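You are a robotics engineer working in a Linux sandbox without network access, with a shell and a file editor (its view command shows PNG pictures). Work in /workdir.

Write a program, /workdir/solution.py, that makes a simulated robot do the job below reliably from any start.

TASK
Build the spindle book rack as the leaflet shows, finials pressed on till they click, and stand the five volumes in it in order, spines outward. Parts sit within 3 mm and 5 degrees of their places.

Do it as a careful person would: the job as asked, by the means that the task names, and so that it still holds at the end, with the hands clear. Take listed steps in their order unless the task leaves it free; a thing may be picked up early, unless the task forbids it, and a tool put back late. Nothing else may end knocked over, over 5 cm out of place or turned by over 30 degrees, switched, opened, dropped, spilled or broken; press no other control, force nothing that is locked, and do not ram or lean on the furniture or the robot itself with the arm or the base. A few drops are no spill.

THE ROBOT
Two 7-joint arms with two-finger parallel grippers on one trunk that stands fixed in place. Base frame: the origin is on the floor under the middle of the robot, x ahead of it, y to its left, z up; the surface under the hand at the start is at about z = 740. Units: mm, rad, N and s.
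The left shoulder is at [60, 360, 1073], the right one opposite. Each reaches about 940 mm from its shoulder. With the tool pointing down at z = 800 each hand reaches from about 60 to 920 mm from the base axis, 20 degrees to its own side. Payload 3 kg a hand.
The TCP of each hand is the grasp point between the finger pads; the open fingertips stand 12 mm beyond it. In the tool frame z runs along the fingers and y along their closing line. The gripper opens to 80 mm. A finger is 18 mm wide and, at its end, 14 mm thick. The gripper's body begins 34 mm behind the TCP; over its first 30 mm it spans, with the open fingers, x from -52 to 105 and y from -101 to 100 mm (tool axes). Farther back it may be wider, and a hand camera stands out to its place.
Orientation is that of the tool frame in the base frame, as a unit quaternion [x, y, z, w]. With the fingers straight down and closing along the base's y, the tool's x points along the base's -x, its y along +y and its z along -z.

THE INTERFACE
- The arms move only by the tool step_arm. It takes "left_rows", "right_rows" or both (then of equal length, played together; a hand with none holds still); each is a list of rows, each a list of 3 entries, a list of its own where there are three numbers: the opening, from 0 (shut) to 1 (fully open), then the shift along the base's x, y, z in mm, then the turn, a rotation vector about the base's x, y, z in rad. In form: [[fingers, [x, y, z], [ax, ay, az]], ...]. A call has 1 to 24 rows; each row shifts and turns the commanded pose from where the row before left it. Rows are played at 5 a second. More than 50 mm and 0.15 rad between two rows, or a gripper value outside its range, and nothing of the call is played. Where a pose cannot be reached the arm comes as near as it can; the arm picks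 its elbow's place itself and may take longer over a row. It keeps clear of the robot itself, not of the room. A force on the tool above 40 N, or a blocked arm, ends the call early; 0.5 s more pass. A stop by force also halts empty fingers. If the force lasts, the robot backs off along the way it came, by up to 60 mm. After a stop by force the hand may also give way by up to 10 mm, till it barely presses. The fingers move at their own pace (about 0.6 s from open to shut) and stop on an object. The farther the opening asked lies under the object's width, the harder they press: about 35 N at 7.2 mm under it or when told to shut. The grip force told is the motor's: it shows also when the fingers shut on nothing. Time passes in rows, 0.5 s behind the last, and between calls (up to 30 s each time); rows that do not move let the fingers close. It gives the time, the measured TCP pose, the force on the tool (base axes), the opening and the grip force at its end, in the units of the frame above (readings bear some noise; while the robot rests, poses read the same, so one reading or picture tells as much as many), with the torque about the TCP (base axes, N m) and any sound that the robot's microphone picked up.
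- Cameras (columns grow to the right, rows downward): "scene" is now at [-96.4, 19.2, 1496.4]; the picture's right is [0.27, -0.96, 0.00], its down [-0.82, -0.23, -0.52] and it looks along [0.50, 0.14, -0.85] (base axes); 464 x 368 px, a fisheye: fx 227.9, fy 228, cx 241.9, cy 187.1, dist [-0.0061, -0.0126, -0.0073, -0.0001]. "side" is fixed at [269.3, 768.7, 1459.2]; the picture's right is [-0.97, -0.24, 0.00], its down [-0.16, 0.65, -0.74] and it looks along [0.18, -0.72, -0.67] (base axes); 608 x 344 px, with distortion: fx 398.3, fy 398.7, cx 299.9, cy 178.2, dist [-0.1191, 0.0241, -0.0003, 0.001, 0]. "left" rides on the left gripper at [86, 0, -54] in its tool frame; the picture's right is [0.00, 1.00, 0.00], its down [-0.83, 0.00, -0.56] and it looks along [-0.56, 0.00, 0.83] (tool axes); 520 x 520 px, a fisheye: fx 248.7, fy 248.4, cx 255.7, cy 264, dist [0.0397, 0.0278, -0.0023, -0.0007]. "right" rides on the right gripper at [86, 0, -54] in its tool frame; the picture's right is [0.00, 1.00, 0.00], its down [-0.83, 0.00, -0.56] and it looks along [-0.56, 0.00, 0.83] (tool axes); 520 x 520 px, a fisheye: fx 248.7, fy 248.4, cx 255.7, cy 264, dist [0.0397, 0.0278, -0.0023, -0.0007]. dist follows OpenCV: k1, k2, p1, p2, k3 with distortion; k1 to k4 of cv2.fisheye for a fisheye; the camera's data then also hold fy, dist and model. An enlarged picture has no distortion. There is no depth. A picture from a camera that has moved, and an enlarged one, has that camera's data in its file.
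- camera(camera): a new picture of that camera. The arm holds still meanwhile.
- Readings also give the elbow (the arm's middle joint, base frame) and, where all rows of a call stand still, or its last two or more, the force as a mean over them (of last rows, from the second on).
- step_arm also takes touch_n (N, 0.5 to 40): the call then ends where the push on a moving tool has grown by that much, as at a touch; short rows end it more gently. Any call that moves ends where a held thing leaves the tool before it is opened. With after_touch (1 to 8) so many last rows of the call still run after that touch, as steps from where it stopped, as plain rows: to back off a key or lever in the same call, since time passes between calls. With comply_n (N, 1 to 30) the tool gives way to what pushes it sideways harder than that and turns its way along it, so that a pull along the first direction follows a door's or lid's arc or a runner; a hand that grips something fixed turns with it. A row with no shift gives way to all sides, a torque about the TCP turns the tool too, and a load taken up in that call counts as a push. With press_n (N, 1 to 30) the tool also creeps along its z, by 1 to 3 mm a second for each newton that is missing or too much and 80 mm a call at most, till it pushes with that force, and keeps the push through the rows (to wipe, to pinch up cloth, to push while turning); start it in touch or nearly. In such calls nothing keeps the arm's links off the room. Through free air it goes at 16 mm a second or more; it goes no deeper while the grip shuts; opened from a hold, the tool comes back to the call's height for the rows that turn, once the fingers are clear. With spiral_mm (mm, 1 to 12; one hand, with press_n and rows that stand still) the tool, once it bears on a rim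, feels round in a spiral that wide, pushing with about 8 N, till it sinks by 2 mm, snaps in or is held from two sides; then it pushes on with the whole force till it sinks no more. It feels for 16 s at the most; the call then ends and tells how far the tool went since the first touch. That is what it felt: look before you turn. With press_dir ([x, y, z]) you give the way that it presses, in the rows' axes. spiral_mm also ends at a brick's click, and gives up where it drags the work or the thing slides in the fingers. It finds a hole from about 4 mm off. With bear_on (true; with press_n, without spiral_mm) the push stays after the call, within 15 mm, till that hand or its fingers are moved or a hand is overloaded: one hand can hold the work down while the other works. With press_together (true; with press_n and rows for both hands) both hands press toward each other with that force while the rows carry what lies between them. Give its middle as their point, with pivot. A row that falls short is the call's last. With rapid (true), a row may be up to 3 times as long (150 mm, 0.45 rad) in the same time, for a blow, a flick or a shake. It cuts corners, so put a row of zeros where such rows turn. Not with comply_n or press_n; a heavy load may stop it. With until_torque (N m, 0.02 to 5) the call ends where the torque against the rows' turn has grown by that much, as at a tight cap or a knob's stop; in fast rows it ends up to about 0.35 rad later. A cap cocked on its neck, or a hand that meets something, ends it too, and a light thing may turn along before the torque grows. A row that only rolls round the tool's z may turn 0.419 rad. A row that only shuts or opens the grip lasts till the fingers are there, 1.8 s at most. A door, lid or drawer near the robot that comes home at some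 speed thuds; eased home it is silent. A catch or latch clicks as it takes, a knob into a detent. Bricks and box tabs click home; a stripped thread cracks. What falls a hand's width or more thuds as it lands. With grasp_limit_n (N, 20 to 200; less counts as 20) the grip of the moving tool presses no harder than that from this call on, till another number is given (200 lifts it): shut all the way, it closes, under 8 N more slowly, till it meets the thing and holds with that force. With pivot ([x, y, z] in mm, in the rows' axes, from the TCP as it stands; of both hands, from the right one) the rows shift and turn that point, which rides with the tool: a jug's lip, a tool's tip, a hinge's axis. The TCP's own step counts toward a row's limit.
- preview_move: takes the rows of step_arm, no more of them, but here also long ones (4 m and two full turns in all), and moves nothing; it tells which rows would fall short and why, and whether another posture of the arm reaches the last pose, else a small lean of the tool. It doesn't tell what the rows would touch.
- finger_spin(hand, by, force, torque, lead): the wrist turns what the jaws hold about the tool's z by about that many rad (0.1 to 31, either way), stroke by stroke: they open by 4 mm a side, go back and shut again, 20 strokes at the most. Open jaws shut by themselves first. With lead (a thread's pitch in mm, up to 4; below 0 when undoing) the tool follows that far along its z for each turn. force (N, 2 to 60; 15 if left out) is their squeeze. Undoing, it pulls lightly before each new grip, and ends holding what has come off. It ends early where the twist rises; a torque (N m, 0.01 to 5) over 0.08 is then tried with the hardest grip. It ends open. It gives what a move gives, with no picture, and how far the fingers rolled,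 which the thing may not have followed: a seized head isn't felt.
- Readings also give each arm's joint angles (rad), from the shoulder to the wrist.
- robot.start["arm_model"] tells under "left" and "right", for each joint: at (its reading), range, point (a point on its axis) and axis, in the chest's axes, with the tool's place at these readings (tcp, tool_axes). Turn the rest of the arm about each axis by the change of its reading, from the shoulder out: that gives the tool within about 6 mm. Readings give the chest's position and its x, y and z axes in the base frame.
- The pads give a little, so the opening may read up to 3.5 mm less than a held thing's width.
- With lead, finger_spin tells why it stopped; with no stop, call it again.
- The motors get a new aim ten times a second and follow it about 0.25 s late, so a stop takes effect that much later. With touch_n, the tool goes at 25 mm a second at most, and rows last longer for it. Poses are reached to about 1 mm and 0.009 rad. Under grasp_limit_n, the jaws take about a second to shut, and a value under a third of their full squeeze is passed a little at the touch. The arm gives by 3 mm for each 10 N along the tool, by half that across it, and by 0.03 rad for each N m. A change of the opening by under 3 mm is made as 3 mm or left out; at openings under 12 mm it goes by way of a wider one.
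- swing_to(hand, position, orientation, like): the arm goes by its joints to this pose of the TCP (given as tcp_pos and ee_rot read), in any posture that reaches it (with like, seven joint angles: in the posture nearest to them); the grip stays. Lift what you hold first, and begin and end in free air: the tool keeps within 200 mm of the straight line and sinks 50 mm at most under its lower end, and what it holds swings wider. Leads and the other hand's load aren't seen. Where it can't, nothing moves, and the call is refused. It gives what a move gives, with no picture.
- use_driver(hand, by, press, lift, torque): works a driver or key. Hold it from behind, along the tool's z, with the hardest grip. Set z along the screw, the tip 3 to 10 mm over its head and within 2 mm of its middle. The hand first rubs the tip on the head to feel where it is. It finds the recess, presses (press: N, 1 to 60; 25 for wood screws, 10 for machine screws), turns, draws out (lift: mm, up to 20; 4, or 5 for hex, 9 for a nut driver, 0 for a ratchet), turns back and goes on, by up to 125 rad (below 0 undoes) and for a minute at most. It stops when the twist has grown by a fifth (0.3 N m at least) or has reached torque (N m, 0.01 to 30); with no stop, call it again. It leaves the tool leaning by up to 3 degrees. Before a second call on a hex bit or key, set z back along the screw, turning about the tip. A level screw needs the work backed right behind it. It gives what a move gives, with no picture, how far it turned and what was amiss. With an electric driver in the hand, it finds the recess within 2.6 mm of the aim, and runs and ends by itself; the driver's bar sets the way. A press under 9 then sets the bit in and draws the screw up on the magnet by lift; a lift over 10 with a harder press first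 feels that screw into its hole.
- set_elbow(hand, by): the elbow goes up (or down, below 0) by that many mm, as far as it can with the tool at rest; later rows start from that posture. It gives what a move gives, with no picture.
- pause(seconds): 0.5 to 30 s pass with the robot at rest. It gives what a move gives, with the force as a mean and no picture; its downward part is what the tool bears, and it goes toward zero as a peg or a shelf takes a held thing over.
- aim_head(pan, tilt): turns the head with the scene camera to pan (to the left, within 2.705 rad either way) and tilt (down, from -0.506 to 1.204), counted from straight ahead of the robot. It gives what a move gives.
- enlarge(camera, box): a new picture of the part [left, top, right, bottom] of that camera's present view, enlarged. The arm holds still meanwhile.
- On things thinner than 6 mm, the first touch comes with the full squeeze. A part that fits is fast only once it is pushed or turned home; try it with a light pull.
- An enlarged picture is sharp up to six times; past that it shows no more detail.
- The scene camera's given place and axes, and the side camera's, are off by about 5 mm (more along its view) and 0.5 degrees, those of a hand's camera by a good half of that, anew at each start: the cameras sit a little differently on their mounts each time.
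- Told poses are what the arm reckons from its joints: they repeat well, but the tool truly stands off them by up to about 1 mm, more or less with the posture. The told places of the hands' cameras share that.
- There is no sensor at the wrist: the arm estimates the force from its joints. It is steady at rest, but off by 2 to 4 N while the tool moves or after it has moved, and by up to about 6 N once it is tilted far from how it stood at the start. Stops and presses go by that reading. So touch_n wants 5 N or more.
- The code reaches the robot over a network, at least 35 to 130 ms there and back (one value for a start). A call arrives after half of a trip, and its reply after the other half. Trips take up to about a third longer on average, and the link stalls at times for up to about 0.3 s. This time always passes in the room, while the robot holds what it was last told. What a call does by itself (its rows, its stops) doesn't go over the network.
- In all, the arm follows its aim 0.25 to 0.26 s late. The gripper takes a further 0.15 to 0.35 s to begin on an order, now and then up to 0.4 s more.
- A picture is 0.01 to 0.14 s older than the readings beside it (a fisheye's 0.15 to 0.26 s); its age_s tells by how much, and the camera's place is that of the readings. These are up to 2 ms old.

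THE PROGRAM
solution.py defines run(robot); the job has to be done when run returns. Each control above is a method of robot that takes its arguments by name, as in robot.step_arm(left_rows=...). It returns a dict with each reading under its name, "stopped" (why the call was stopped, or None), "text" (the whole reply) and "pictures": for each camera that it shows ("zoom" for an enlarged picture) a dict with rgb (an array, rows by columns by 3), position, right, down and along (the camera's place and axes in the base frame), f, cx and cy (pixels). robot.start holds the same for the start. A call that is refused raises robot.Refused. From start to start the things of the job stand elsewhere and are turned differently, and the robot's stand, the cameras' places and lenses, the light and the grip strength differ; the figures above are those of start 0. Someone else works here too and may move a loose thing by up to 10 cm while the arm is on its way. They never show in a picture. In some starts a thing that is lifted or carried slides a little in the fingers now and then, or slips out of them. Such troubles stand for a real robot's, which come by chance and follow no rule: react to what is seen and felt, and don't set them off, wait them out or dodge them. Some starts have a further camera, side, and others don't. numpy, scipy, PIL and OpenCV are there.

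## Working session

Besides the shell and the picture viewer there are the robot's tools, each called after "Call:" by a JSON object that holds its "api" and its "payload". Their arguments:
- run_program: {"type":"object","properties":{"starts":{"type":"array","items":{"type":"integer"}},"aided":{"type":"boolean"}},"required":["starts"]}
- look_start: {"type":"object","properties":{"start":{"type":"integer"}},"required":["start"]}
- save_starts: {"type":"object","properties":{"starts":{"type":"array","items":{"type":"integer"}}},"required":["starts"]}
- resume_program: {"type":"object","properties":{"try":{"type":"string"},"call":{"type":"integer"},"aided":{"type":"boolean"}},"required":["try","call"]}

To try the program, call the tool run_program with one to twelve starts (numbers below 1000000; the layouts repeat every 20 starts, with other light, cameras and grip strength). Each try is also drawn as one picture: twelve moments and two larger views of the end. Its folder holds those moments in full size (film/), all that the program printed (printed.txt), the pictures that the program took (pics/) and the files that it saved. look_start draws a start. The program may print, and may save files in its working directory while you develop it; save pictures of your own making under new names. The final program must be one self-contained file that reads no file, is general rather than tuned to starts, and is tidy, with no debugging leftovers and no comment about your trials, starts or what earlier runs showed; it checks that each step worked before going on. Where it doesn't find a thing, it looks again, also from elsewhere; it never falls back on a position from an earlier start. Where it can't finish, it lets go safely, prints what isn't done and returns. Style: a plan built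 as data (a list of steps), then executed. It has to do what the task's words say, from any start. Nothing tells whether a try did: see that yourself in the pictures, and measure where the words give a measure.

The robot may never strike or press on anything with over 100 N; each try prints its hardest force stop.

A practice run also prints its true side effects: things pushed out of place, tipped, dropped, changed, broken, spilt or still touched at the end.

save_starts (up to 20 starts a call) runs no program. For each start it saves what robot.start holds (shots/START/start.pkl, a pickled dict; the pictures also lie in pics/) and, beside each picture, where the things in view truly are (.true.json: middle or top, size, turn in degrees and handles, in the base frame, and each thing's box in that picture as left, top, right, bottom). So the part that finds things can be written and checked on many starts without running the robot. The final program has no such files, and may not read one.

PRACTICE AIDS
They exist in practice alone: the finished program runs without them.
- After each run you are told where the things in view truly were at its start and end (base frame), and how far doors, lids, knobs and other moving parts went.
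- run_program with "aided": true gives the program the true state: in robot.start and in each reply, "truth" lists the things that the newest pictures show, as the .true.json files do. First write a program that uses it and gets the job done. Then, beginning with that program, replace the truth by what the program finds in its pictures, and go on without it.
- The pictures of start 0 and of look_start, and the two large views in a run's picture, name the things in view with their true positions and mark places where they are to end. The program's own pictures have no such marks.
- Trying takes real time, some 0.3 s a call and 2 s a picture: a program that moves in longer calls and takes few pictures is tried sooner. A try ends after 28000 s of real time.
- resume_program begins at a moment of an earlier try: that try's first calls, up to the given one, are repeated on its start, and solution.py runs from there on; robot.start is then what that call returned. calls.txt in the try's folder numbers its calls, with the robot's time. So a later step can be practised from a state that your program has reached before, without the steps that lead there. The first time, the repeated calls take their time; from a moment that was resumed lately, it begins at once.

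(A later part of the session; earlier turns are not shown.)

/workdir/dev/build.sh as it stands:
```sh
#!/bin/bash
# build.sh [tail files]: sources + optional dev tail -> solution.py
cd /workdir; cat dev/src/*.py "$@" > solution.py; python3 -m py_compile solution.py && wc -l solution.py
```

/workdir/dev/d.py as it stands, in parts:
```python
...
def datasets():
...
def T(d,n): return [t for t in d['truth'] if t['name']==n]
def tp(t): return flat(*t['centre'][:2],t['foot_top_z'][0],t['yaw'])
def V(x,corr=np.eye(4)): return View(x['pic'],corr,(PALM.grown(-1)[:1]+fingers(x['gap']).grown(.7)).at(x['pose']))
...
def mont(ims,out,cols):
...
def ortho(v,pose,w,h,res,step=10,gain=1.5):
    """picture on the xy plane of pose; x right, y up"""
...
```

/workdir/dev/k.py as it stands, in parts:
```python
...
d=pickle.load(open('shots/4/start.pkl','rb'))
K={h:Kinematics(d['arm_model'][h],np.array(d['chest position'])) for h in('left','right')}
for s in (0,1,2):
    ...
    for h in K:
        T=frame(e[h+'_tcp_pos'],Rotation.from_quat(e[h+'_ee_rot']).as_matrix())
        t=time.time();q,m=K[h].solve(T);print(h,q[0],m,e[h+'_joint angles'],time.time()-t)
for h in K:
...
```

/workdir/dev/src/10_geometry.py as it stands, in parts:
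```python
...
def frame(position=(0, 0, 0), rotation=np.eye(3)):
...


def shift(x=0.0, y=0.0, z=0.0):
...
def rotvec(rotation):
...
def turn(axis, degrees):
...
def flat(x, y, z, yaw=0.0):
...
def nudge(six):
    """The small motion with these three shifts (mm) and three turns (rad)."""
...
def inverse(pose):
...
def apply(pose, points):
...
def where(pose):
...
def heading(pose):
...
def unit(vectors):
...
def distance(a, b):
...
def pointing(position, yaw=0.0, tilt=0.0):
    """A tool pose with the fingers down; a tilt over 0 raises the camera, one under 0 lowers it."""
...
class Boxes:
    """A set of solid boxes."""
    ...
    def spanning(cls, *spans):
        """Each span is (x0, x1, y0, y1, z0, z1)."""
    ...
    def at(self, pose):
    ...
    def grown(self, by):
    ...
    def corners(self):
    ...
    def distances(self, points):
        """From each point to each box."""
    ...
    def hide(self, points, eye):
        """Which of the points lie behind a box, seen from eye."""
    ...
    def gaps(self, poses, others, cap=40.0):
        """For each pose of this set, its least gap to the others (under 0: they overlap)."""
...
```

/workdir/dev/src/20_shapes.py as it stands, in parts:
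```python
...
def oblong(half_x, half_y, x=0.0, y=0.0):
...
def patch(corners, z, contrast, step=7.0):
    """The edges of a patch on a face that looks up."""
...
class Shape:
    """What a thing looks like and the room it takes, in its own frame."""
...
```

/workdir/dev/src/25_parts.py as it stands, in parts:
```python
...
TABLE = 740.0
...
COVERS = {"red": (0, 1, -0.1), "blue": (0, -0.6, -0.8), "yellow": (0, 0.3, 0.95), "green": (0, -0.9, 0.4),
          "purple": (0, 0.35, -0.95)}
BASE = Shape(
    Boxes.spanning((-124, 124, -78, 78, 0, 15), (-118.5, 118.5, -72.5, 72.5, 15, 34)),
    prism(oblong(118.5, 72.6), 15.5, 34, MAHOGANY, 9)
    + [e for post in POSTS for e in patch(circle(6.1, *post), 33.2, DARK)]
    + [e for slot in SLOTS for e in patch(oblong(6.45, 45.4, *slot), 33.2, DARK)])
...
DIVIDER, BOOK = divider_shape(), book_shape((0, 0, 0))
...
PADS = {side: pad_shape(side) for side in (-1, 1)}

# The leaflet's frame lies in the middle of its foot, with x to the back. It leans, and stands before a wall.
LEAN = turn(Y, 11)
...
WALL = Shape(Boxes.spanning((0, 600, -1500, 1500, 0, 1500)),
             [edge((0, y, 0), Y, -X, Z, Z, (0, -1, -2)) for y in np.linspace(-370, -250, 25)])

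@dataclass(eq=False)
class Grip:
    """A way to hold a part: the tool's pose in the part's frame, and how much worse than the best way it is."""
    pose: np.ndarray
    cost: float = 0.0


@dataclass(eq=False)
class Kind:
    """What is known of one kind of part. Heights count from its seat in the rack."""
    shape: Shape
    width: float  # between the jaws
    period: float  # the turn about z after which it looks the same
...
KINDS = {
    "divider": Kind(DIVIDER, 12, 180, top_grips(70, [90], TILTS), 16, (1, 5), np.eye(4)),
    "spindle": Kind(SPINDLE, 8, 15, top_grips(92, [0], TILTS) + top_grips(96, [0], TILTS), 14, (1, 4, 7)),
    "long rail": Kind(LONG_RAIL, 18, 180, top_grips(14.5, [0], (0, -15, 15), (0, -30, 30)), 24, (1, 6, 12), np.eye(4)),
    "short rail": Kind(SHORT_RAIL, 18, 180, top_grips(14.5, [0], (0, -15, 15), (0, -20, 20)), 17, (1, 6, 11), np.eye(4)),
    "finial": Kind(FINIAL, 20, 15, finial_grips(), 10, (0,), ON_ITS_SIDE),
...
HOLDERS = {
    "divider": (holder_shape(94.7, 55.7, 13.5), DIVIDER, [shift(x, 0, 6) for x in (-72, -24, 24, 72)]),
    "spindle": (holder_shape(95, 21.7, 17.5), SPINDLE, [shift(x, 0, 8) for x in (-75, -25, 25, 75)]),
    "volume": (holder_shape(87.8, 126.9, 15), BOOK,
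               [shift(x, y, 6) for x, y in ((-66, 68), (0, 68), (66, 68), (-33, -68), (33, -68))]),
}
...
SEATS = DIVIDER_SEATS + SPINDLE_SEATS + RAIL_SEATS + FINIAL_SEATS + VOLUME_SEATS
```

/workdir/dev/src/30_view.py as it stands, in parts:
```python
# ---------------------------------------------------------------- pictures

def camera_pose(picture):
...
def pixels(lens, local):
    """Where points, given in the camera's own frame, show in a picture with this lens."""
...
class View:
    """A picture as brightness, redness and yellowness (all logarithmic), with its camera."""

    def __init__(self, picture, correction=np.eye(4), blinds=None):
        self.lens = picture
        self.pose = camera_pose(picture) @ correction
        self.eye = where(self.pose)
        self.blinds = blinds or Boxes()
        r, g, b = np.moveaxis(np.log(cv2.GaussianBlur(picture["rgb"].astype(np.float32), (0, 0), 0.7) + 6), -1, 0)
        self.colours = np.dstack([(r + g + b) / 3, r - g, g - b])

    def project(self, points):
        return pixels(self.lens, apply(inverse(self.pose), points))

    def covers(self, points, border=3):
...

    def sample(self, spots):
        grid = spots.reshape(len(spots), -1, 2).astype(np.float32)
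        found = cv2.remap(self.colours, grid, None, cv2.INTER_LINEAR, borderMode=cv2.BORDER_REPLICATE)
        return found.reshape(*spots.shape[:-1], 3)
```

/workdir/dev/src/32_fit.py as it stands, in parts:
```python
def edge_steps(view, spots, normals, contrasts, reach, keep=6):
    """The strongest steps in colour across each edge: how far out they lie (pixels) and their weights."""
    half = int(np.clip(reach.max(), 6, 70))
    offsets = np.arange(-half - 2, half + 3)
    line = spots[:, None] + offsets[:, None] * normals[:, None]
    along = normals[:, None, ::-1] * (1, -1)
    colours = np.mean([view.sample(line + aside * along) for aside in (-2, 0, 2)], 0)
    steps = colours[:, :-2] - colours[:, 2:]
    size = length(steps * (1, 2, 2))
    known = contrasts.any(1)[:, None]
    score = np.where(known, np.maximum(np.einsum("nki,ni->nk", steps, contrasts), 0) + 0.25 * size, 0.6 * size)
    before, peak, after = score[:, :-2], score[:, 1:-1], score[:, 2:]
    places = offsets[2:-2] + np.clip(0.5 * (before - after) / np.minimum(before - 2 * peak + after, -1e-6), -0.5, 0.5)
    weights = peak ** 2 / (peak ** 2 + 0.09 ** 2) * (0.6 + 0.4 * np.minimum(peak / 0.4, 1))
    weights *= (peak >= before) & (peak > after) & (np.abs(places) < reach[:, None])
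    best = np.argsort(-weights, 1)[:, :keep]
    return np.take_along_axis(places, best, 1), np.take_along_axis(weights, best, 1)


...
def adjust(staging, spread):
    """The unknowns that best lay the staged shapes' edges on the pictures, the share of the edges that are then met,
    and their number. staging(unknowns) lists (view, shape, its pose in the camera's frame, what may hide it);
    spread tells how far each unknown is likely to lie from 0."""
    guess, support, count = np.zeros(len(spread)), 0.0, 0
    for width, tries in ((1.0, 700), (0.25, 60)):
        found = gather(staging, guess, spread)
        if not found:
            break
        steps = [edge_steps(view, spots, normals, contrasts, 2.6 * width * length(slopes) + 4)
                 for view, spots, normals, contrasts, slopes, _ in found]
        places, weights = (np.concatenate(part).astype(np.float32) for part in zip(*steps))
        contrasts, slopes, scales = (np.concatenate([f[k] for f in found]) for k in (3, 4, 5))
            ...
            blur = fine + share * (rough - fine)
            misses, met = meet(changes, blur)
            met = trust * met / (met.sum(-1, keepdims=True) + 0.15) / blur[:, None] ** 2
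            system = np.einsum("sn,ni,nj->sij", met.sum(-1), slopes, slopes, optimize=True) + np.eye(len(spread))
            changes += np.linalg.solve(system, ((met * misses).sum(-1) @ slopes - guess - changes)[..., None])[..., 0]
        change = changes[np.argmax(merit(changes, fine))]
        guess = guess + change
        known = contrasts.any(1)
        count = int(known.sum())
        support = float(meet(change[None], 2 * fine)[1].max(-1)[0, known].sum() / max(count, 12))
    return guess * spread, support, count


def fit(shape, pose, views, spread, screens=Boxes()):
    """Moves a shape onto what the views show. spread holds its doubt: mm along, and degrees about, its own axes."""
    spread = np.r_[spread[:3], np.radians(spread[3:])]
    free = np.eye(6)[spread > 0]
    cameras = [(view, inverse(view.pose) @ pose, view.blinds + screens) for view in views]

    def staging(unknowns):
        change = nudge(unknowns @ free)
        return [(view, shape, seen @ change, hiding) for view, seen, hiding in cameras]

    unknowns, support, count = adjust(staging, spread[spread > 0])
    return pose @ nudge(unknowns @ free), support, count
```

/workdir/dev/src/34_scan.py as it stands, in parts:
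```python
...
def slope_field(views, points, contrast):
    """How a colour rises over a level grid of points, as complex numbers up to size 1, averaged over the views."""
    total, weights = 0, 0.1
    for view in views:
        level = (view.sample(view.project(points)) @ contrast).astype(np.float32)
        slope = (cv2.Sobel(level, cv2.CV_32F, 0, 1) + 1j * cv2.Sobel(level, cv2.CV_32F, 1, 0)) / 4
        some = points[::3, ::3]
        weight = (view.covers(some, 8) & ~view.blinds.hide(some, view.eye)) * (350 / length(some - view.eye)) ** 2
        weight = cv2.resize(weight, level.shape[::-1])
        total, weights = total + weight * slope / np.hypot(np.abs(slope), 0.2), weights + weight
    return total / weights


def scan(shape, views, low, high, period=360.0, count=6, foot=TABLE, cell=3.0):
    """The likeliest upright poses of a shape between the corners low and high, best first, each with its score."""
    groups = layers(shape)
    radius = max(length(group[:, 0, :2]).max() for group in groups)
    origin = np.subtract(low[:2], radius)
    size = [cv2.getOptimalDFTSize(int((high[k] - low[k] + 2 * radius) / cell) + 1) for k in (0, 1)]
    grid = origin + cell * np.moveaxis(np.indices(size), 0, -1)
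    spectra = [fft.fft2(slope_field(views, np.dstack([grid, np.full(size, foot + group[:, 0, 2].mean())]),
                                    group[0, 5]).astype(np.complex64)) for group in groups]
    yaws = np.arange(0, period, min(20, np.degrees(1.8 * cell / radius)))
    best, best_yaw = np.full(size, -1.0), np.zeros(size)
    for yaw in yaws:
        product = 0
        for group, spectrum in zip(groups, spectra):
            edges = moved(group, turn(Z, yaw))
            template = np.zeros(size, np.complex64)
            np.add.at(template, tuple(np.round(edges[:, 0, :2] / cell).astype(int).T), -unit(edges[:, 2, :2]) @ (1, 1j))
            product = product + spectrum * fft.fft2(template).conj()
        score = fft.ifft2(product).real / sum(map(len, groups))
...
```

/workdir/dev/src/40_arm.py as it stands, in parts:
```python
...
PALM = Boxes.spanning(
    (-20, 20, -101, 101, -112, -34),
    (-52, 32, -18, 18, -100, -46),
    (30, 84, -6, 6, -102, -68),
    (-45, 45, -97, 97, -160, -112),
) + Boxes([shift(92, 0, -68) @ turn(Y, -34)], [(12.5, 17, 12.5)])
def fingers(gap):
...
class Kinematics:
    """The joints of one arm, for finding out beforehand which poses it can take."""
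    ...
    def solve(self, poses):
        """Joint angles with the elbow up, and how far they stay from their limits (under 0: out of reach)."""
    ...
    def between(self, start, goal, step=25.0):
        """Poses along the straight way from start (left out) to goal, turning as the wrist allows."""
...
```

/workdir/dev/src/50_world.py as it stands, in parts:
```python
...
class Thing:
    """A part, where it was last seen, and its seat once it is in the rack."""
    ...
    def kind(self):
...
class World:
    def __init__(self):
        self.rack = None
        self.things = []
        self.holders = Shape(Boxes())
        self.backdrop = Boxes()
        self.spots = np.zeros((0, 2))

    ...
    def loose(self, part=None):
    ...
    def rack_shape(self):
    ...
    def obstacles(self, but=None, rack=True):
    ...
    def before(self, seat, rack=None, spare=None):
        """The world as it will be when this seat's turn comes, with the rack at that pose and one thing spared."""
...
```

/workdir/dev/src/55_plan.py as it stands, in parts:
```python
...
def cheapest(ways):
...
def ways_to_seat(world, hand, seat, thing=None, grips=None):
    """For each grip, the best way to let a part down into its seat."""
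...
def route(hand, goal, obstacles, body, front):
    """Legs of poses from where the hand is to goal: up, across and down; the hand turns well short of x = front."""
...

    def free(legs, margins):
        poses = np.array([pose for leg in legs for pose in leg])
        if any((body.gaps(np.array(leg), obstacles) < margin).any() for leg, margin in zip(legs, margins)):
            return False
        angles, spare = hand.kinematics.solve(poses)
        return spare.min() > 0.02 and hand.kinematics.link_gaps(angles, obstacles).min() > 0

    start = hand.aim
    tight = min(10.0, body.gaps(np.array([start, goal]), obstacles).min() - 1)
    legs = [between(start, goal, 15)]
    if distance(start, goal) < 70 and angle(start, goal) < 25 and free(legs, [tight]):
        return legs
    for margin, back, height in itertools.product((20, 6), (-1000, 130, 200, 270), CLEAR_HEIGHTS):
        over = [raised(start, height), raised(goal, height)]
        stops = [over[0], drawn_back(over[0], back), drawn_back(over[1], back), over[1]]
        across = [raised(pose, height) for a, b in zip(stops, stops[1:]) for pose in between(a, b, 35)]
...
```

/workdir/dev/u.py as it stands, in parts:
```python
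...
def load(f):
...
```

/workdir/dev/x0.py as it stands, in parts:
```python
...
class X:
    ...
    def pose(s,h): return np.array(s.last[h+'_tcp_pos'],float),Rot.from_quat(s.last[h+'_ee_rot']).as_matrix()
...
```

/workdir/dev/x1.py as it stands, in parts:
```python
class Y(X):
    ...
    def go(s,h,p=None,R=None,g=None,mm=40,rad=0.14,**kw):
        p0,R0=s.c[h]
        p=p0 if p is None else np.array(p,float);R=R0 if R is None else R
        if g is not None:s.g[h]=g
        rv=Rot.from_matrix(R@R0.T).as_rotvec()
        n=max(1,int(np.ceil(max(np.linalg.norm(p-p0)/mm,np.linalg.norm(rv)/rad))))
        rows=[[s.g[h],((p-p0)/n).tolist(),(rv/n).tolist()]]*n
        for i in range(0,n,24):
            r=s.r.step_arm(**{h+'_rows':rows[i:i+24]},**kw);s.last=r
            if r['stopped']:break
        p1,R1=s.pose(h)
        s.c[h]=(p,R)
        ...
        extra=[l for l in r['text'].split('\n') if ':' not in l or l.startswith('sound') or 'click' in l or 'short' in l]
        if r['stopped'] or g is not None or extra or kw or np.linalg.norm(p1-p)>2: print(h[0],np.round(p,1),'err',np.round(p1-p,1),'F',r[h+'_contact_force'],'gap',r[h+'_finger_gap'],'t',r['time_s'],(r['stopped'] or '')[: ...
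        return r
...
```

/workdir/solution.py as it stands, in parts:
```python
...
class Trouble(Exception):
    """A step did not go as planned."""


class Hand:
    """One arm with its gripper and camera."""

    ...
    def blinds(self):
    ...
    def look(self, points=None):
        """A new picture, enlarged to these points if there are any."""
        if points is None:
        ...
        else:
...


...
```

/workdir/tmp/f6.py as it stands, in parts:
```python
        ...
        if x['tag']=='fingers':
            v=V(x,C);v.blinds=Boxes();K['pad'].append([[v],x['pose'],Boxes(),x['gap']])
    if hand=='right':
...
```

```bash
cd /workdir; cat > dev/src/45_hand.py <<'E'
class Trouble(Exception):
    """A step did not go as planned."""


class Hand:
    """One arm with its gripper and camera."""

    def __init__(self, robot, name):
        self.robot, self.name = robot, name
        self.kinematics = Kinematics(robot.start["arm_model"][name], np.array(robot.start["chest position"]))
        self.side = self.kinematics.side
        self.home = pointing((300, 480 * self.side, 1080))
        self.read(robot.start)
        self.opening = min(self.gap, 80.0)
        self.lens = robot.start["pictures"][name]
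        self.told_mount = inverse(self.pose) @ camera_pose(self.lens)
        self.correction = np.eye(4)  # from the camera's told place to its true one
        self.load = None  # the thing in the jaws
        self.held = None  # its pose in the tool's frame

    def read(self, reply):
        self.reply = reply
        self.pose = frame(reply[self.name + "_tcp_pos"], Rotation.from_quat(reply[self.name + "_ee_rot"]).as_matrix())
        self.gap = reply[self.name + "_finger_gap"]
        self.force = np.array(reply[self.name + "_contact_force"])
        self.angles = np.array(reply[self.name + "_joint angles"])

    def play(self, poses, **options):
        """Goes through the poses, one a row, counted from where the tool truly is. Gives the reason for a stop."""
        rows = [[self.opening / 80, (where(b) - where(a)).tolist(), rotvec(b[:3, :3] @ a[:3, :3].T).tolist()]
                for a, b in zip([self.pose, *poses], poses)]
        for first in range(0, len(rows), 24):
            self.read(self.robot.step_arm(**{self.name + "_rows": rows[first:first + 24]}, **options))
            if self.reply["stopped"]:
                return self.reply["stopped"]
        return None

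    def line(self, goal, step=25.0, **options):
        return self.play(self.kinematics.between(self.pose, goal, step) + [goal], **options)

    def rise(self, by, step=15.0):
        return self.line(shift(z=by) @ self.pose, step)

    def set_fingers(self, opening, **options):
        self.opening = float(np.clip(opening, 0, 80))
        self.play([self.pose], **options)

    def body(self):
        """The room that the hand takes, with its load, in the tool's frame."""
        body = PALM + fingers(max(self.gap, self.opening))
        return body + self.load.kind.shape.boxes.at(self.held) if self.load else body

    def upright_at(self, position):
        """The pose at this position that points down as steeply as the arm's reach allows."""
        poses = np.array([pointing(position, 0, tilt) for tilt in (0, -10, -20, -30, -40)])
        return poses[np.argmax(self.kinematics.solve(poses)[1] > 0.1)]

    def look(self, points=None):
        """A new picture, enlarged to these points if there are any."""
        if points is None:
            picture = self.robot.camera(camera=self.name)["pictures"][self.name]
        else:
            spots = pixels(self.lens, apply(inverse(self.pose @ self.told_mount @ self.correction), points))
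            size = self.lens["rgb"].shape[1::-1]
            middle, half = (spots.max(0) + spots.min(0)) / 2, np.maximum(np.ptp(spots, axis=0) / 2, 40)
            low = np.clip(middle - half, 0, np.subtract(size, 80))
            box = [*low, *np.clip(middle + half, low + 80, size)]
            picture = self.robot.enlarge(camera=self.name, box=[float(v) for v in box])["pictures"]["zoom"]
        return View(picture, self.correction, (PALM[:1].grown(-1) + fingers(self.gap).grown(0.5)).at(self.pose))


E
python3 - <<'E'
s=open('dev/src/30_view.py').read()
s=s.replace('''        self.pose = camera_pose(picture) @ correction
        self.eye = where(self.pose)
        self.blinds = blinds or Boxes()
''','''        self.blinds = blinds
        self.correct(correction)
''').replace("blinds=None","blinds=Boxes()")
s=s.replace('''    def project(self, points):''','''    def correct(self, correction):
        self.pose = camera_pose(self.lens) @ correction
        self.eye = where(self.pose)

    def project(self, points):''')
s=s.replace('''    def sample(self, spots):''','''    def shows(self, points, screens=Boxes()):
        return self.covers(points) & ~(self.blinds + screens).hide(points, self.eye)

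    def colour(self, points):
        """The colours at a list or a grid of points."""
        return self.sample(self.project(points))

    def sample(self, spots):''')
open('dev/src/30_view.py','w').write(s)
s=open('dev/src/34_scan.py').read()
s=s.replace("view.sample(view.project(points))","view.colour(points)").replace("(view.covers(some, 8) & ~view.blinds.hide(some, view.eye))","view.shows(some)")
open('dev/src/34_scan.py','w').write(s)
s=open('dev/src/55_plan.py').read()
s=s.replace("start = hand.aim","start = hand.pose")
open('dev/src/55_plan.py','w').write(s)
E
cat > dev/w.py <<'E'
# offline worlds built from truth
from d import *
WS=pickle.load(open('/workdir/tmp/worlds.pkl','rb'))
class Rob: pass
def world(n):
    w=WS[n];r=Rob();r.start=w['start'];hands=[Hand(r,'right'),Hand(r,'left')];W=World();d=w
    W.rack=tp(T(d,'rack base')[0])
    for t in w['truth']:
        if t['name'] in KINDS:W.things.append(Thing(t['name'],tp(t)@turn(Z,90 if t['name']=='short rail' else 0)))
    W.things.append(Thing('purple volume',W.loose('blue volume')[0].pose@shift(-66)))
    def ground(ts,yaw):
        c=np.mean([where(t.pose) for t in ts],0);return flat(c[0],c[1],740,heading(ts[0].pose)+yaw)
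    G=W.loose('yellow volume')[0].pose@shift(0,-68,-6)
    W.holders=HOLDERS['divider'][0].at(ground(W.loose('divider'),0))+HOLDERS['spindle'][0].at(ground(W.loose('spindle'),90))+HOLDERS['volume'][0].at(G)
    sx=np.mean([t.pose[0,3] for t in W.loose('spindle')]);Tx=50*round((sx-590)/50)
    ly=np.mean([t.pose[1,3] for t in W.loose('spindle')])+250
    W.leaflet=flat(631+Tx,ly,740);W.backdrop=LEAFLET.at(W.leaflet)+WALL.boxes.at(W.leaflet@shift(100))
    k=0
    for P in w['fin']:
        if FINIAL.boxes.gaps(P@ON_ITS_SIDE,W.obstacles())[0]>0: W.things.append(Thing('finial',P@ON_ITS_SIDE))
    W.spots=np.array([(x,y) for x in np.arange(300+Tx,700+Tx,30) for y in np.arange(-650,ly+200,30)])
    return W,hands
E
cat > tmp/p1.py <<'E'
import sys,time;sys.path.insert(0,'/workdir/dev')
from w import *
for n in range(20):
    W,H=world(n);t=time.time();s=''
    for back in(0,20,40,60):
        P=shift(-back)@W.rack
        c=[min(cheapest(ways_to_seat(W.before(seat,P),h,seat)).cost for h in H) for seat in SEATS[4:15]]
        s+=f' |{back} g{BASE.boxes.gaps(P,W.holders.boxes)[0]:.0f}: sp{max(c[:4]):.0f} L{c[4]:.0f} S{max(c[5:7]):.0f} F'+','.join(f'{x:.0f}' for x in c[7:])
    print(n,int(W.rack[0,3]),int(W.leaflet[0,3]-W.rack[0,3]),len(W.things),s,round(time.time()-t,1),flush=True)
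E
python3 tmp/p1.py
```

```text
0 518 113 18  |0 g24: sp3 Linf S6 F3,3,3,2 |20 g26: sp2 L5 S6 F3,3,3,2 |40 g28: sp2 L3 S6 F3,3,2,2 |60 g30: sp2 L3 S6 F3,2,2,2 12.7
1 510 121 20  |0 g32: sp2 L3 S7 F2,3,3,3 |20 g30: sp2 L3 S5 F2,2,2,3 |40 g29: sp2 L3 S2 F2,2,2,3 |60 g29: sp1 L3 S2 F2,2,2,3 14.0
2 727 104 20  |0 g31: sp3 Linf S6 F4,4,3,3 |20 g29: sp3 Linf S6 F4,4,3,3 |40 g28: sp2 L3 S5 F4,4,3,3 |60 g27: sp2 L3 S5 F4,3,3,3 12.6
3 562 119 19  |0 g15: sp2 Linf S7 F3,3,3,3 |20 g15: sp2 L3 S4 F3,3,3,2 |40 g21: sp2 L3 S2 F3,3,3,2 |60 g27: sp2 L3 S2 F3,3,2,2 13.9
4 531 100 20  |0 g36: sp3 Linf S4 F3,3,3,2 |20 g37: sp2 Linf S2 F3,3,3,2 |40 g38: sp2 L3 S2 F3,3,2,2 |60 g40: sp2 L3 S2 F3,3,2,2 13.2
5 717 114 20  |0 g18: sp3 Linf S4 F4,4,3,3 |20 g18: sp2 L5 S2 F4,4,3,3 |40 g18: sp2 L3 S2 F4,3,3,3 |60 g38: sp2 L3 S2 F3,3,3,3 14.3
6 582 99 20  |0 g21: sp2 Linf S7 F3,3,3,3 |20 g21: sp2 Linf S4 F3,3,3,3 |40 g21: sp2 L3 S2 F3,3,3,2 |60 g28: sp2 L3 S2 F3,3,3,2 13.4
7 516 115 18  |0 g16: sp2 Linf S6 F3,3,3,2 |20 g16: sp2 L4 S4 F3,3,3,2 |40 g17: sp2 L3 S2 F3,3,2,2 |60 g17: sp2 L3 S2 F3,3,2,2 12.8
8 720 111 20  |0 g28: sp3 Linf S7 F4,4,3,3 |20 g28: sp3 L6 S7 F4,4,3,3 |40 g29: sp2 L4 S7 F4,3,3,3 |60 g30: sp2 L3 S7 F4,3,3,3 12.0
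9 543 138 20  |0 g28: sp2 L3 S6 F2,3,3,3 |20 g28: sp2 L3 S6 F2,2,3,3 |40 g28: sp2 L3 S6 F2,2,3,3 |60 g28: sp2 L3 S6 F2,2,3,3 13.5
10 675 156 20  |0 g19: sp2 L3 S3 F4,3,3,3 |20 g19: sp2 L3 S2 F4,3,3,3 |40 g19: sp2 L3 S2 F3,3,3,3 |60 g19: sp2 L3 S2 F3,3,3,3 16.2
11 766 115 20  |0 g22: sp3 Linf S6 F4,4,3,3 |20 g22: sp3 L7 S6 F4,3,3,3 |40 g24: sp2 L4 S5 F4,3,3,3 |60 g25: sp2 L4 S4 F4,3,3,3 15.0
12 655 126 19  |0 g40: sp2 L7 S2 F3,4,3,3 |20 g40: sp2 L3 S2 F3,4,3,3 |40 g40: sp2 L3 S2 F3,3,3,3 |60 g40: sp2 L3 S2 F3,3,3,2 15.5
13 577 104 20  |0 g36: sp3 Linf S4 F3,3,3,2 |20 g36: sp2 Linf S3 F3,3,3,2 |40 g36: sp2 L3 S2 F3,3,3,2 |60 g36: sp2 L3 S2 F3,3,2,2 14.2
14 573 108 19  |0 g35: sp3 Linf S7 F3,3,3,3 |20 g35: sp2 L6 S6 F3,3,3,2 |40 g35: sp2 L3 S6 F3,3,3,2 |60 g35: sp2 L3 S4 F3,3,2,2 17.2
15 710 121 20  |0 g15: sp3 Linf S6 F4,4,3,3 |20 g15: sp2 L3 S6 F4,3,3,3 |40 g15: sp2 L3 S7 F4,3,3,3 |60 g16: sp2 L3 S7 F3,3,3,3 16.8
16 716 115 19  |0 g18: sp2 Linf S6 F4,4,3,3 |20 g18: sp2 L5 S6 F4,4,3,3 |40 g19: sp2 L4 S6 F4,3,3,2 |60 g19: sp2 L3 S6 F4,3,3,2 13.7
17 679 52 19  |0 g20: spinf Linf S6 F7,6,3,3 |20 g20: sp6 Linf S5 F4,4,3,3 |40 g20: sp2 Linf S4 F4,4,3,3 |60 g20: sp2 Linf S4 F3,3,3,3 11.4
18 658 123 20  |0 g30: sp2 Linf S6 F4,4,3,3 |20 g30: sp2 L3 S5 F3,3,3,3 |40 g31: sp2 L3 S5 F3,3,3,3 |60 g31: sp2 L3 S5 F3,3,3,2 14.3
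19 507 124 19  |0 g17: sp2 Linf S6 F3,3,3,2 |20 g17: sp2 L3 S6 F3,2,3,2 |40 g17: sp2 L3 S6 F3,2,2,2 |60 g17: sp1 L3 S6 F3,2,2,2 13.8
```

```bash
cd /workdir; cat > tmp/l2.py <<'E'
import sys,time;sys.path.insert(0,'/workdir/dev')
from d import *
CAL=pickle.load(open('tmp/cal.pkl','rb'));ims=[]
for d in datasets():
  if d['n']==21:
    for x in [x for x in d['data'] if x['tag']=='leaflet'][1::2]:
        ims.append(ortho(V(x,CAL[21,x['hand']]),flat(631.9,18,740,.6)@turn(Y,10.8)@frame((0,0,50),np.array([-Y,Z,-X]).T),460,130,.31,20,1.5))
mont(ims,'tmp/a.png',1)
E
python3 tmp/l2.py
```

```text
(no output)
```

View /workdir/tmp/a.png

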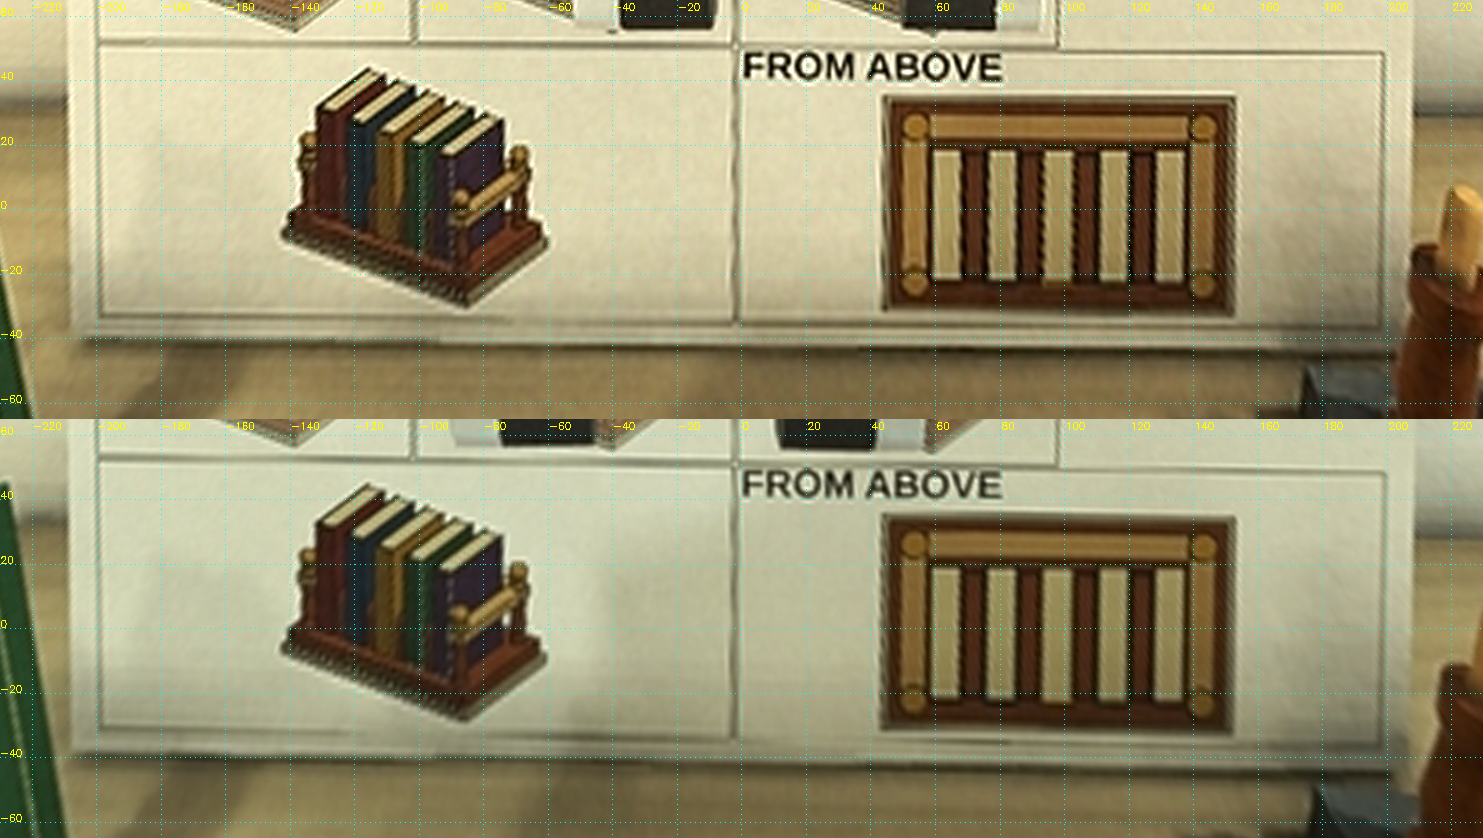

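```bash
cd /workdir; python3 - <<'E'
s=open('dev/src/25_parts.py').read()
a=s.index("# The leaflet's frame");b=s.index("WALL = ")
s=s[:a]+'''# The leaflet's frame lies in the middle of its foot, with x to the back. It leans, it is known by its drawing of the
# rack from above, and it stands before a wall.
LEAFLET = Shape(
    Boxes.spanning((-213, 213, 0, 312, -100, 0)),
    patch(oblong(54.6, 33.7, 100.3, 51.5), 0, DARK)
    + [e for k in range(-2, 3) for e in patch(oblong(4.3, 20.3, 100.3 + 17.3 * k, 48.3), 0, BRIGHT, 10)],
).at(turn(Y, 11) @ frame(rotation=np.array([-Y, Z, -X]).T))
'''+s[b:]
open('dev/src/25_parts.py','w').write(s)
s=open('dev/w.py').read().replace("LEAFLET.at(","LEAFLET.boxes.at(");open('dev/w.py','w').write(s)
s=open('dev/src/32_fit.py').read()
s=s.replace('''def fit(shape, pose, views, spread, screens=Boxes()):''','''@dataclass
class Match:
    """A pose for a shape, and the share of its edges that the pictures bear out."""
    pose: np.ndarray
    support: float


def best(matches):
    return max(matches, key=lambda match: match.support, default=Match(np.eye(4), 0.0))


def fit(shape, pose, views, spread, screens=Boxes()):''')
s=s.replace('''    unknowns, support, count = adjust(staging, spread[spread > 0])
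    return pose @ nudge(unknowns @ free), support, count''','''    unknowns, support = adjust(staging, spread[spread > 0])
    return Match(pose @ nudge(unknowns @ free), support)''')
s=s.replace('''pictures, the share of the edges that are then met,
    and their number. staging''','''pictures, and the share of the edges that are then
    met. staging''')
s=s.replace("guess, support, count = np.zeros(len(spread)), 0.0, 0","guess, support = np.zeros(len(spread)), 0.0")
s=s.replace('''        count = int(known.sum())
''','').replace("max(count, 12)","max(known.sum(), 12)").replace("return guess * spread, support, count","return guess * spread, support")
s=s.replace('''    best = np.argsort(-weights, 1)[:, :keep]
    return np.take_along_axis(places, best, 1), np.take_along_axis(weights, best, 1)''','''    order = np.argsort(-weights, 1)[:, :keep]
    return np.take_along_axis(places, order, 1), np.take_along_axis(weights, order, 1)''')
open('dev/src/32_fit.py','w').write(s)
s=open('dev/src/34_scan.py').read()
a=s.index("    best, best_yaw =")
s=s[:a]+s[a:].replace("best_yaw","top_yaw").replace("best","top").replace("found.append((flat(*grid[peak], foot, top_yaw[peak]), float(top[peak])))","found.append(Match(flat(*grid[peak], foot, top_yaw[peak]), float(top[peak])))")
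s=s.replace(", best first, each with its score.",", best first.")
open('dev/src/34_scan.py','w').write(s)
E
cat > dev/src/52_survey.py <<'E'
# ---------------------------------------------------------------- finding things

SEEN = 0.55  # the support from which on a shape counts as found
WHOLE_TABLE = np.array([(200, -700), (950, 620)])


def around(pose, reach):
    return where(pose)[:2] + np.array([[-reach], [reach]])


def find_rack(world, views, region, doubt=1.0):
    """The rack, as far as it is built, in that region; doubt is how far the cameras' places may be off."""
    shape = world.rack_shape()
    spread = (3 * doubt, 3 * doubt, doubt, 0, 0, 1.5)
    found = best(fit(shape, match.pose @ turned, views, spread, world.screens(rack=False))
                 for match in scan(BASE, views, *region, count=3)
                 for turned in (np.eye(4), shift(0, -16) @ turn(Z, 180), turn(Z, 180)))
    return Match(flat(*where(found.pose)[:2], TABLE, heading(found.pose)), found.support)


def calibrate(hand, rack, base_views, finger_views):
    """Finds where the hand's camera truly sits, from how it shows the finger pads and the level base."""
    mount = hand.told_mount

    def pads(error):
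        return [(view, PADS[side], inverse(error @ mount) @ shift(y=side * gap / 2), Boxes())
                for view, gap in finger_views for side in (-1, 1)]

    offset = shift(*adjust(lambda unknowns: pads(shift(*unknowns)), np.full(3, 3.5))[0])
    poses = []
    for view in base_views:
        view.correct(inverse(mount) @ offset @ mount)
        found = best(fit(BASE, rack @ turned, [view], (5, 5, 1.5, 0, 0, 1.5))
                     for turned in (np.eye(4), shift(0, -16) @ turn(Z, 180), turn(Z, 180)))
        poses.append(flat(*where(found.pose)[:2], TABLE, heading(found.pose)))

    def staging(unknowns):
        error = nudge(unknowns[:6]) @ offset
        return pads(error) + [(view, BASE, inverse(camera_pose(view.lens) @ inverse(mount) @ error @ mount)
                               @ pose @ flat(*own), view.blinds)
                              for view, pose, own in zip(base_views, poses, unknowns[6:].reshape(-1, 4))]

    unknowns, support = adjust(staging, np.r_[[0.7] * 3, [0.006] * 3, [1.5, 1.5, 0.5, 0.4] * len(base_views)])
    hand.correction = inverse(mount) @ nudge(unknowns[:6]) @ offset @ mount
    return Match(poses[-1] @ flat(*unknowns[-4:] * (1, 1, 0, 1)), support)


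def find_backdrop(world, views):
    """The leaflet behind the rack and the wall behind the leaflet."""
    x, y, _ = where(world.rack)
    leaflet = best(fit(LEAFLET, shift(x + dx, y + dy, TABLE), views[:2], (12, 12, 0, 0, 0, 1), world.screens())
                   for dx in range(70, 260, 30) for dy in range(-120, 121, 30))
    leaflet = fit(LEAFLET, leaflet.pose, views, (3, 3, 1, 0, 0, 1), world.screens())
    if leaflet.support < SEEN:
        raise Trouble("the leaflet is not to be seen")
    wall = fit(WALL, leaflet.pose @ shift(100), views, (6, 0, 0, 0, 0, 0), world.screens())
    world.leaflet = leaflet.pose
    world.backdrop = (LEAFLET.boxes.at(leaflet.pose)
                      + WALL.boxes.at(wall.pose if wall.support > SEEN else leaflet.pose @ shift(85)))


def find_holder(world, views, name):
    """Adds a holder to the world, and gives the poses of the parts in it."""
    holder, part, places = HOLDERS[name]
    shape = sum((part.at(place) for place in places), holder)
    found = best(fit(shape, match.pose, views, (3, 3, 0, 0, 0, 2), world.screens())
                 for match in scan(shape, views, *WHOLE_TABLE, 360 if name == "volume" else 180, 3))
    if found.support < 0.4:
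        raise Trouble(f"the {name}s are not to be seen")
    world.holders += holder.at(found.pose)
    return [found.pose @ place for place in places]


def tint(views, points, screens):
    """The redness and yellowness at each of the points, by the views that show it; not a number if none does."""
    shown = np.array([view.shows(points, screens) for view in views])[..., None]
    total = (shown * [view.colour(points)[:, 1:] for view in views]).sum(0)
    return total / np.where(shown.any(0), shown.sum(0), np.nan)


def name_volumes(world, views, poses, table):
    """Tells the volumes at these poses apart by the colours of their covers."""
    screens = sum((BOOK.cores.at(pose) for pose in poses), world.screens())
    cover = np.array([(x, y, z) for x in (-12, 12) for y in range(-40, 41, 20) for z in range(90, 136, 15)]
                     + [(x, -50, z) for x in (-8, 8) for z in range(90, 136, 15)])
    hues = unit(np.array([np.nanmedian(tint(views, apply(pose, cover), screens), 0) for pose in poses]) - table + (0.07, 0.15))
    likeness = hues @ np.array(list(COVERS.values()))[:, 1:].T
    order = max(itertools.permutations(COVERS), key=lambda order: sum(
        likeness[k, list(COVERS).index(colour)] for k, colour in enumerate(order)))
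    return [Thing(colour + " volume", pose) for colour, pose in zip(order, poses)]


def match_loose(world, views, part, pose, but=None):
    """The best fit of a part that lies about there on the table; a finial may point any way."""
    kind = KINDS[part]
    yaws = range(0, 360, 30) if part == "finial" else (0,)
    found = best(fit(kind.shape.at(kind.rest), flat(*where(pose)[:2], TABLE, heading(pose) + yaw), views,
                     (3, 3, 0.7, 0, 0, 10 if part == "finial" else 2), world.screens(but)) for yaw in yaws)
    return Match(found.pose @ kind.rest, found.support)


def find_loose(world, views, part, region, count):
    """Adds up to count more parts of this kind, lying free in the region, to the world."""
    kind = KINDS[part]
    found = []
    for match in scan(kind.shape.at(kind.rest), views, *region, 180 if kind.period == 180 else 360, count + 5):
        if match.support > 0.25 and kind.shape.boxes.gaps(match.pose @ kind.rest, world.obstacles())[0] > -6:
            close = match_loose(world, views, part, match.pose)
            found.append(Match(close.pose, (2 * close.support + match.support) / 3))
    added = []
    for match in sorted(found, key=lambda match: -match.support):
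        if match.support > SEEN and len(added) < count and kind.shape.boxes.gaps(match.pose, world.obstacles())[0] > -4:
            added.append(Thing(part, match.pose))
            world.things.append(added[-1])
    return added


def table_tint(world, views):
    """The table's own redness and yellowness, as it shows before the rack."""
    points = where(world.rack) + [(x, y, 0) for x in range(-220, -90, 12) for y in range(-300, 100, 12)]
    return np.nanmedian(tint(views, points, world.screens()), 0)


def find_spots(world, views, table):
    """A grid of places where the table top goes on for a good way all round."""
    grid = np.moveaxis(np.mgrid[200:950:15, -700:400:15], 0, -1).astype(float)
    points = np.c_[grid.reshape(-1, 2), np.full(grid[..., 0].size, TABLE)]
    wooden = tint(views, points, world.screens())[:, 1] > table[1] - 0.07
    top = (wooden | (world.obstacles().distances(points).min(1) < 20)).reshape(grid.shape[:2]).astype(np.uint8)
    top = cv2.erode(cv2.morphologyEx(top, cv2.MORPH_CLOSE, np.ones((3, 3))), np.ones((7, 7)), borderValue=0)
    world.spots = grid[::2, ::2][top[::2, ::2] > 0]


E
cat > dev/src/60_job.py <<'E'
# ---------------------------------------------------------------- doing the job

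class Job:
    def __init__(self, robot):
        self.robot = robot
        self.hands = [Hand(robot, "right"), Hand(robot, "left")]
        self.world = World()

    # ------------------------------------------------------------ moving

    def travel(self, hand, goal, stop_short=False):
        """Brings the hand to goal by a free way, or to the height of that way above goal."""
        for other in self.hands:
            if other is not hand and distance(other.pose, other.home) > 20:
                self.travel(other, other.home)
        front = self.world.leaflet[0, 3] if self.world.leaflet is not None else np.inf
        legs = route(hand, goal, self.world.obstacles(hand.load), hand.body(), front)
        if legs is None:
            raise Trouble("there is no free way")
        if stop_short:
            legs = legs[:2]
        stopped = hand.play([pose for leg in legs for pose in leg + leg[-1:]])
        if stopped or distance(hand.pose, legs[-1][-1]) > 8:
            raise Trouble(f"the {hand.name} arm did not get there ({stopped})")

    def look_from(self, hand, x, y, z):
        self.travel(hand, hand.upright_at((x, y, z)))
        return hand.look()

    # ------------------------------------------------------------ looking round

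    def find_base(self):
        hand = self.hands[0]
        for x, y in ((400, -40), (520, 60), (400, 200), (520, -200)):
            found = find_rack(self.world, [self.look_from(hand, x, y, 1080)], WHOLE_TABLE, 2.5)
            if found.support > SEEN:
                self.world.rack = found.pose
                return
        raise Trouble("the base is not to be seen")

    def tour(self, hand):
        """Calibrates the hand's camera at the base, and gives views of the hand's side of the table."""
        x, y, _ = where(self.world.rack)
        views, base_views, finger_views = [], [], []
        for dx, dy, z, opening in ((-130, 90, 1000, 80), (-30, 10, 970, 24)):
            hand.set_fingers(opening)
            views.append(self.look_from(hand, x + dx, y + dy * hand.side, z))
            base_views.append(hand.look(BASE.boxes.grown(15).at(self.world.rack).corners()))
            finger_views.append((hand.look(fingers(hand.gap)[::3].grown(8).at(hand.pose).corners()), hand.gap))
        found = calibrate(hand, self.world.rack, base_views, finger_views)
        if found.support < 0.65:
            raise Trouble(f"the {hand.name} camera could not be calibrated")
        self.world.rack = found.pose
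        for view in views:
            view.correct(hand.correction)
        hand.set_fingers(80)
        stations = [(-10, 260), (-240, 150)] if hand.side > 0 else [(-10, -250), (-20, -420), (-200, -400), (-240, -150)]
        return views[::-1] + [self.look_from(hand, x + dx, y + dy, 1020) for dx, dy in stations]

    def survey(self):
        world = self.world = World()
        self.find_base()
        right, left = (self.tour(hand) for hand in self.hands)
        views = right + left
        table = table_tint(world, views)
        for part in ("divider", "spindle"):
            world.things += [Thing(part, pose) for pose in find_holder(world, right, part)]
        world.things += name_volumes(world, left, find_holder(world, left, "volume"), table_tint(world, left))
        find_backdrop(world, right[:3] + left[:2])
        for part in ("long rail", "short rail", "finial"):
            find_loose(world, views, part, WHOLE_TABLE, sum(seat.part == part for seat in SEATS))
        find_spots(world, views, table)
E
sed -i 's/^        self.rack = None$/        self.rack = None\n        self.leaflet = None/' dev/src/50_world.py
cat > dev/dbg.py <<'E'

# ---- dev instrumentation
import pickle,time,traceback,sys
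np.set_printoptions(precision=1,suppress=True,linewidth=170)
LOG=open('log.txt','w')
def log(*a): print(*a,file=LOG,flush=True)
def ps(P): return f'({P[0,3]:.1f},{P[1,3]:.1f},{P[2,3]:.1f}|{heading(P):.1f})'
def d6(A,B):
    E=inverse(A)@B;return f'd{where(E).round(1).tolist()} r{np.degrees(rotvec(E[:3,:3])).round(1).tolist()}'
NC=[0];TRUTH=[None]
class Spy:
    def __init__(s,r): s.r=r;s.start=r.start;s.Refused=r.Refused
    def __getattr__(s,k):
        f=getattr(s.r,k)
        def g(**kw):
            NC[0]+=1;r=f(**kw)
            if r.get('truth'):TRUTH[0]=r['truth']
            for p in (r.get('pictures') or {}).values(): p['call']=NC[0]
            opts={a:b for a,b in kw.items() if not a.endswith('rows') and a not in('box','camera')}
            if r.get('stopped') or r.get('sound') or 'press_n' in kw: log(f'   #{NC[0]}',k,opts,'STOP',r.get('stopped'),'SOUND',r.get('sound'))
            return r
        return g
E
cat > dev/t_survey.py <<'E'
def run(robot):
    job=Job(Spy(robot))
    VS=[];_look=Hand.look
    def look(self,points=None):
        v=_look(self,points);VS.append(v);return v
    Hand.look=look
    t=time.time()
    try: job.survey()
    except Exception: traceback.print_exc()
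    W=job.world
    print(round(time.time()-t),'rack',ps(W.rack),'leaf',W.leaflet is not None and ps(W.leaflet),len(W.things),len(W.spots))
    pickle.dump(dict(views=[dict(pic=v.lens,pose=v.pose,bp=v.blinds.poses,bh=v.blinds.halves) for v in VS],rack=W.rack,leaflet=W.leaflet,things=[(t.part,t.pose) for t in W.things],spots=W.spots,
      holders=(W.holders.boxes.poses,W.holders.boxes.halves),backdrop=(W.backdrop.poses,W.backdrop.halves),corr=[h.correction for h in job.hands],start={k:v for k,v in robot.start.items() if k!='text'}),open('survey.pkl','wb'))
E
dev/build.sh dev/dbg.py dev/t_survey.py
```

```text
1288 solution.py
```

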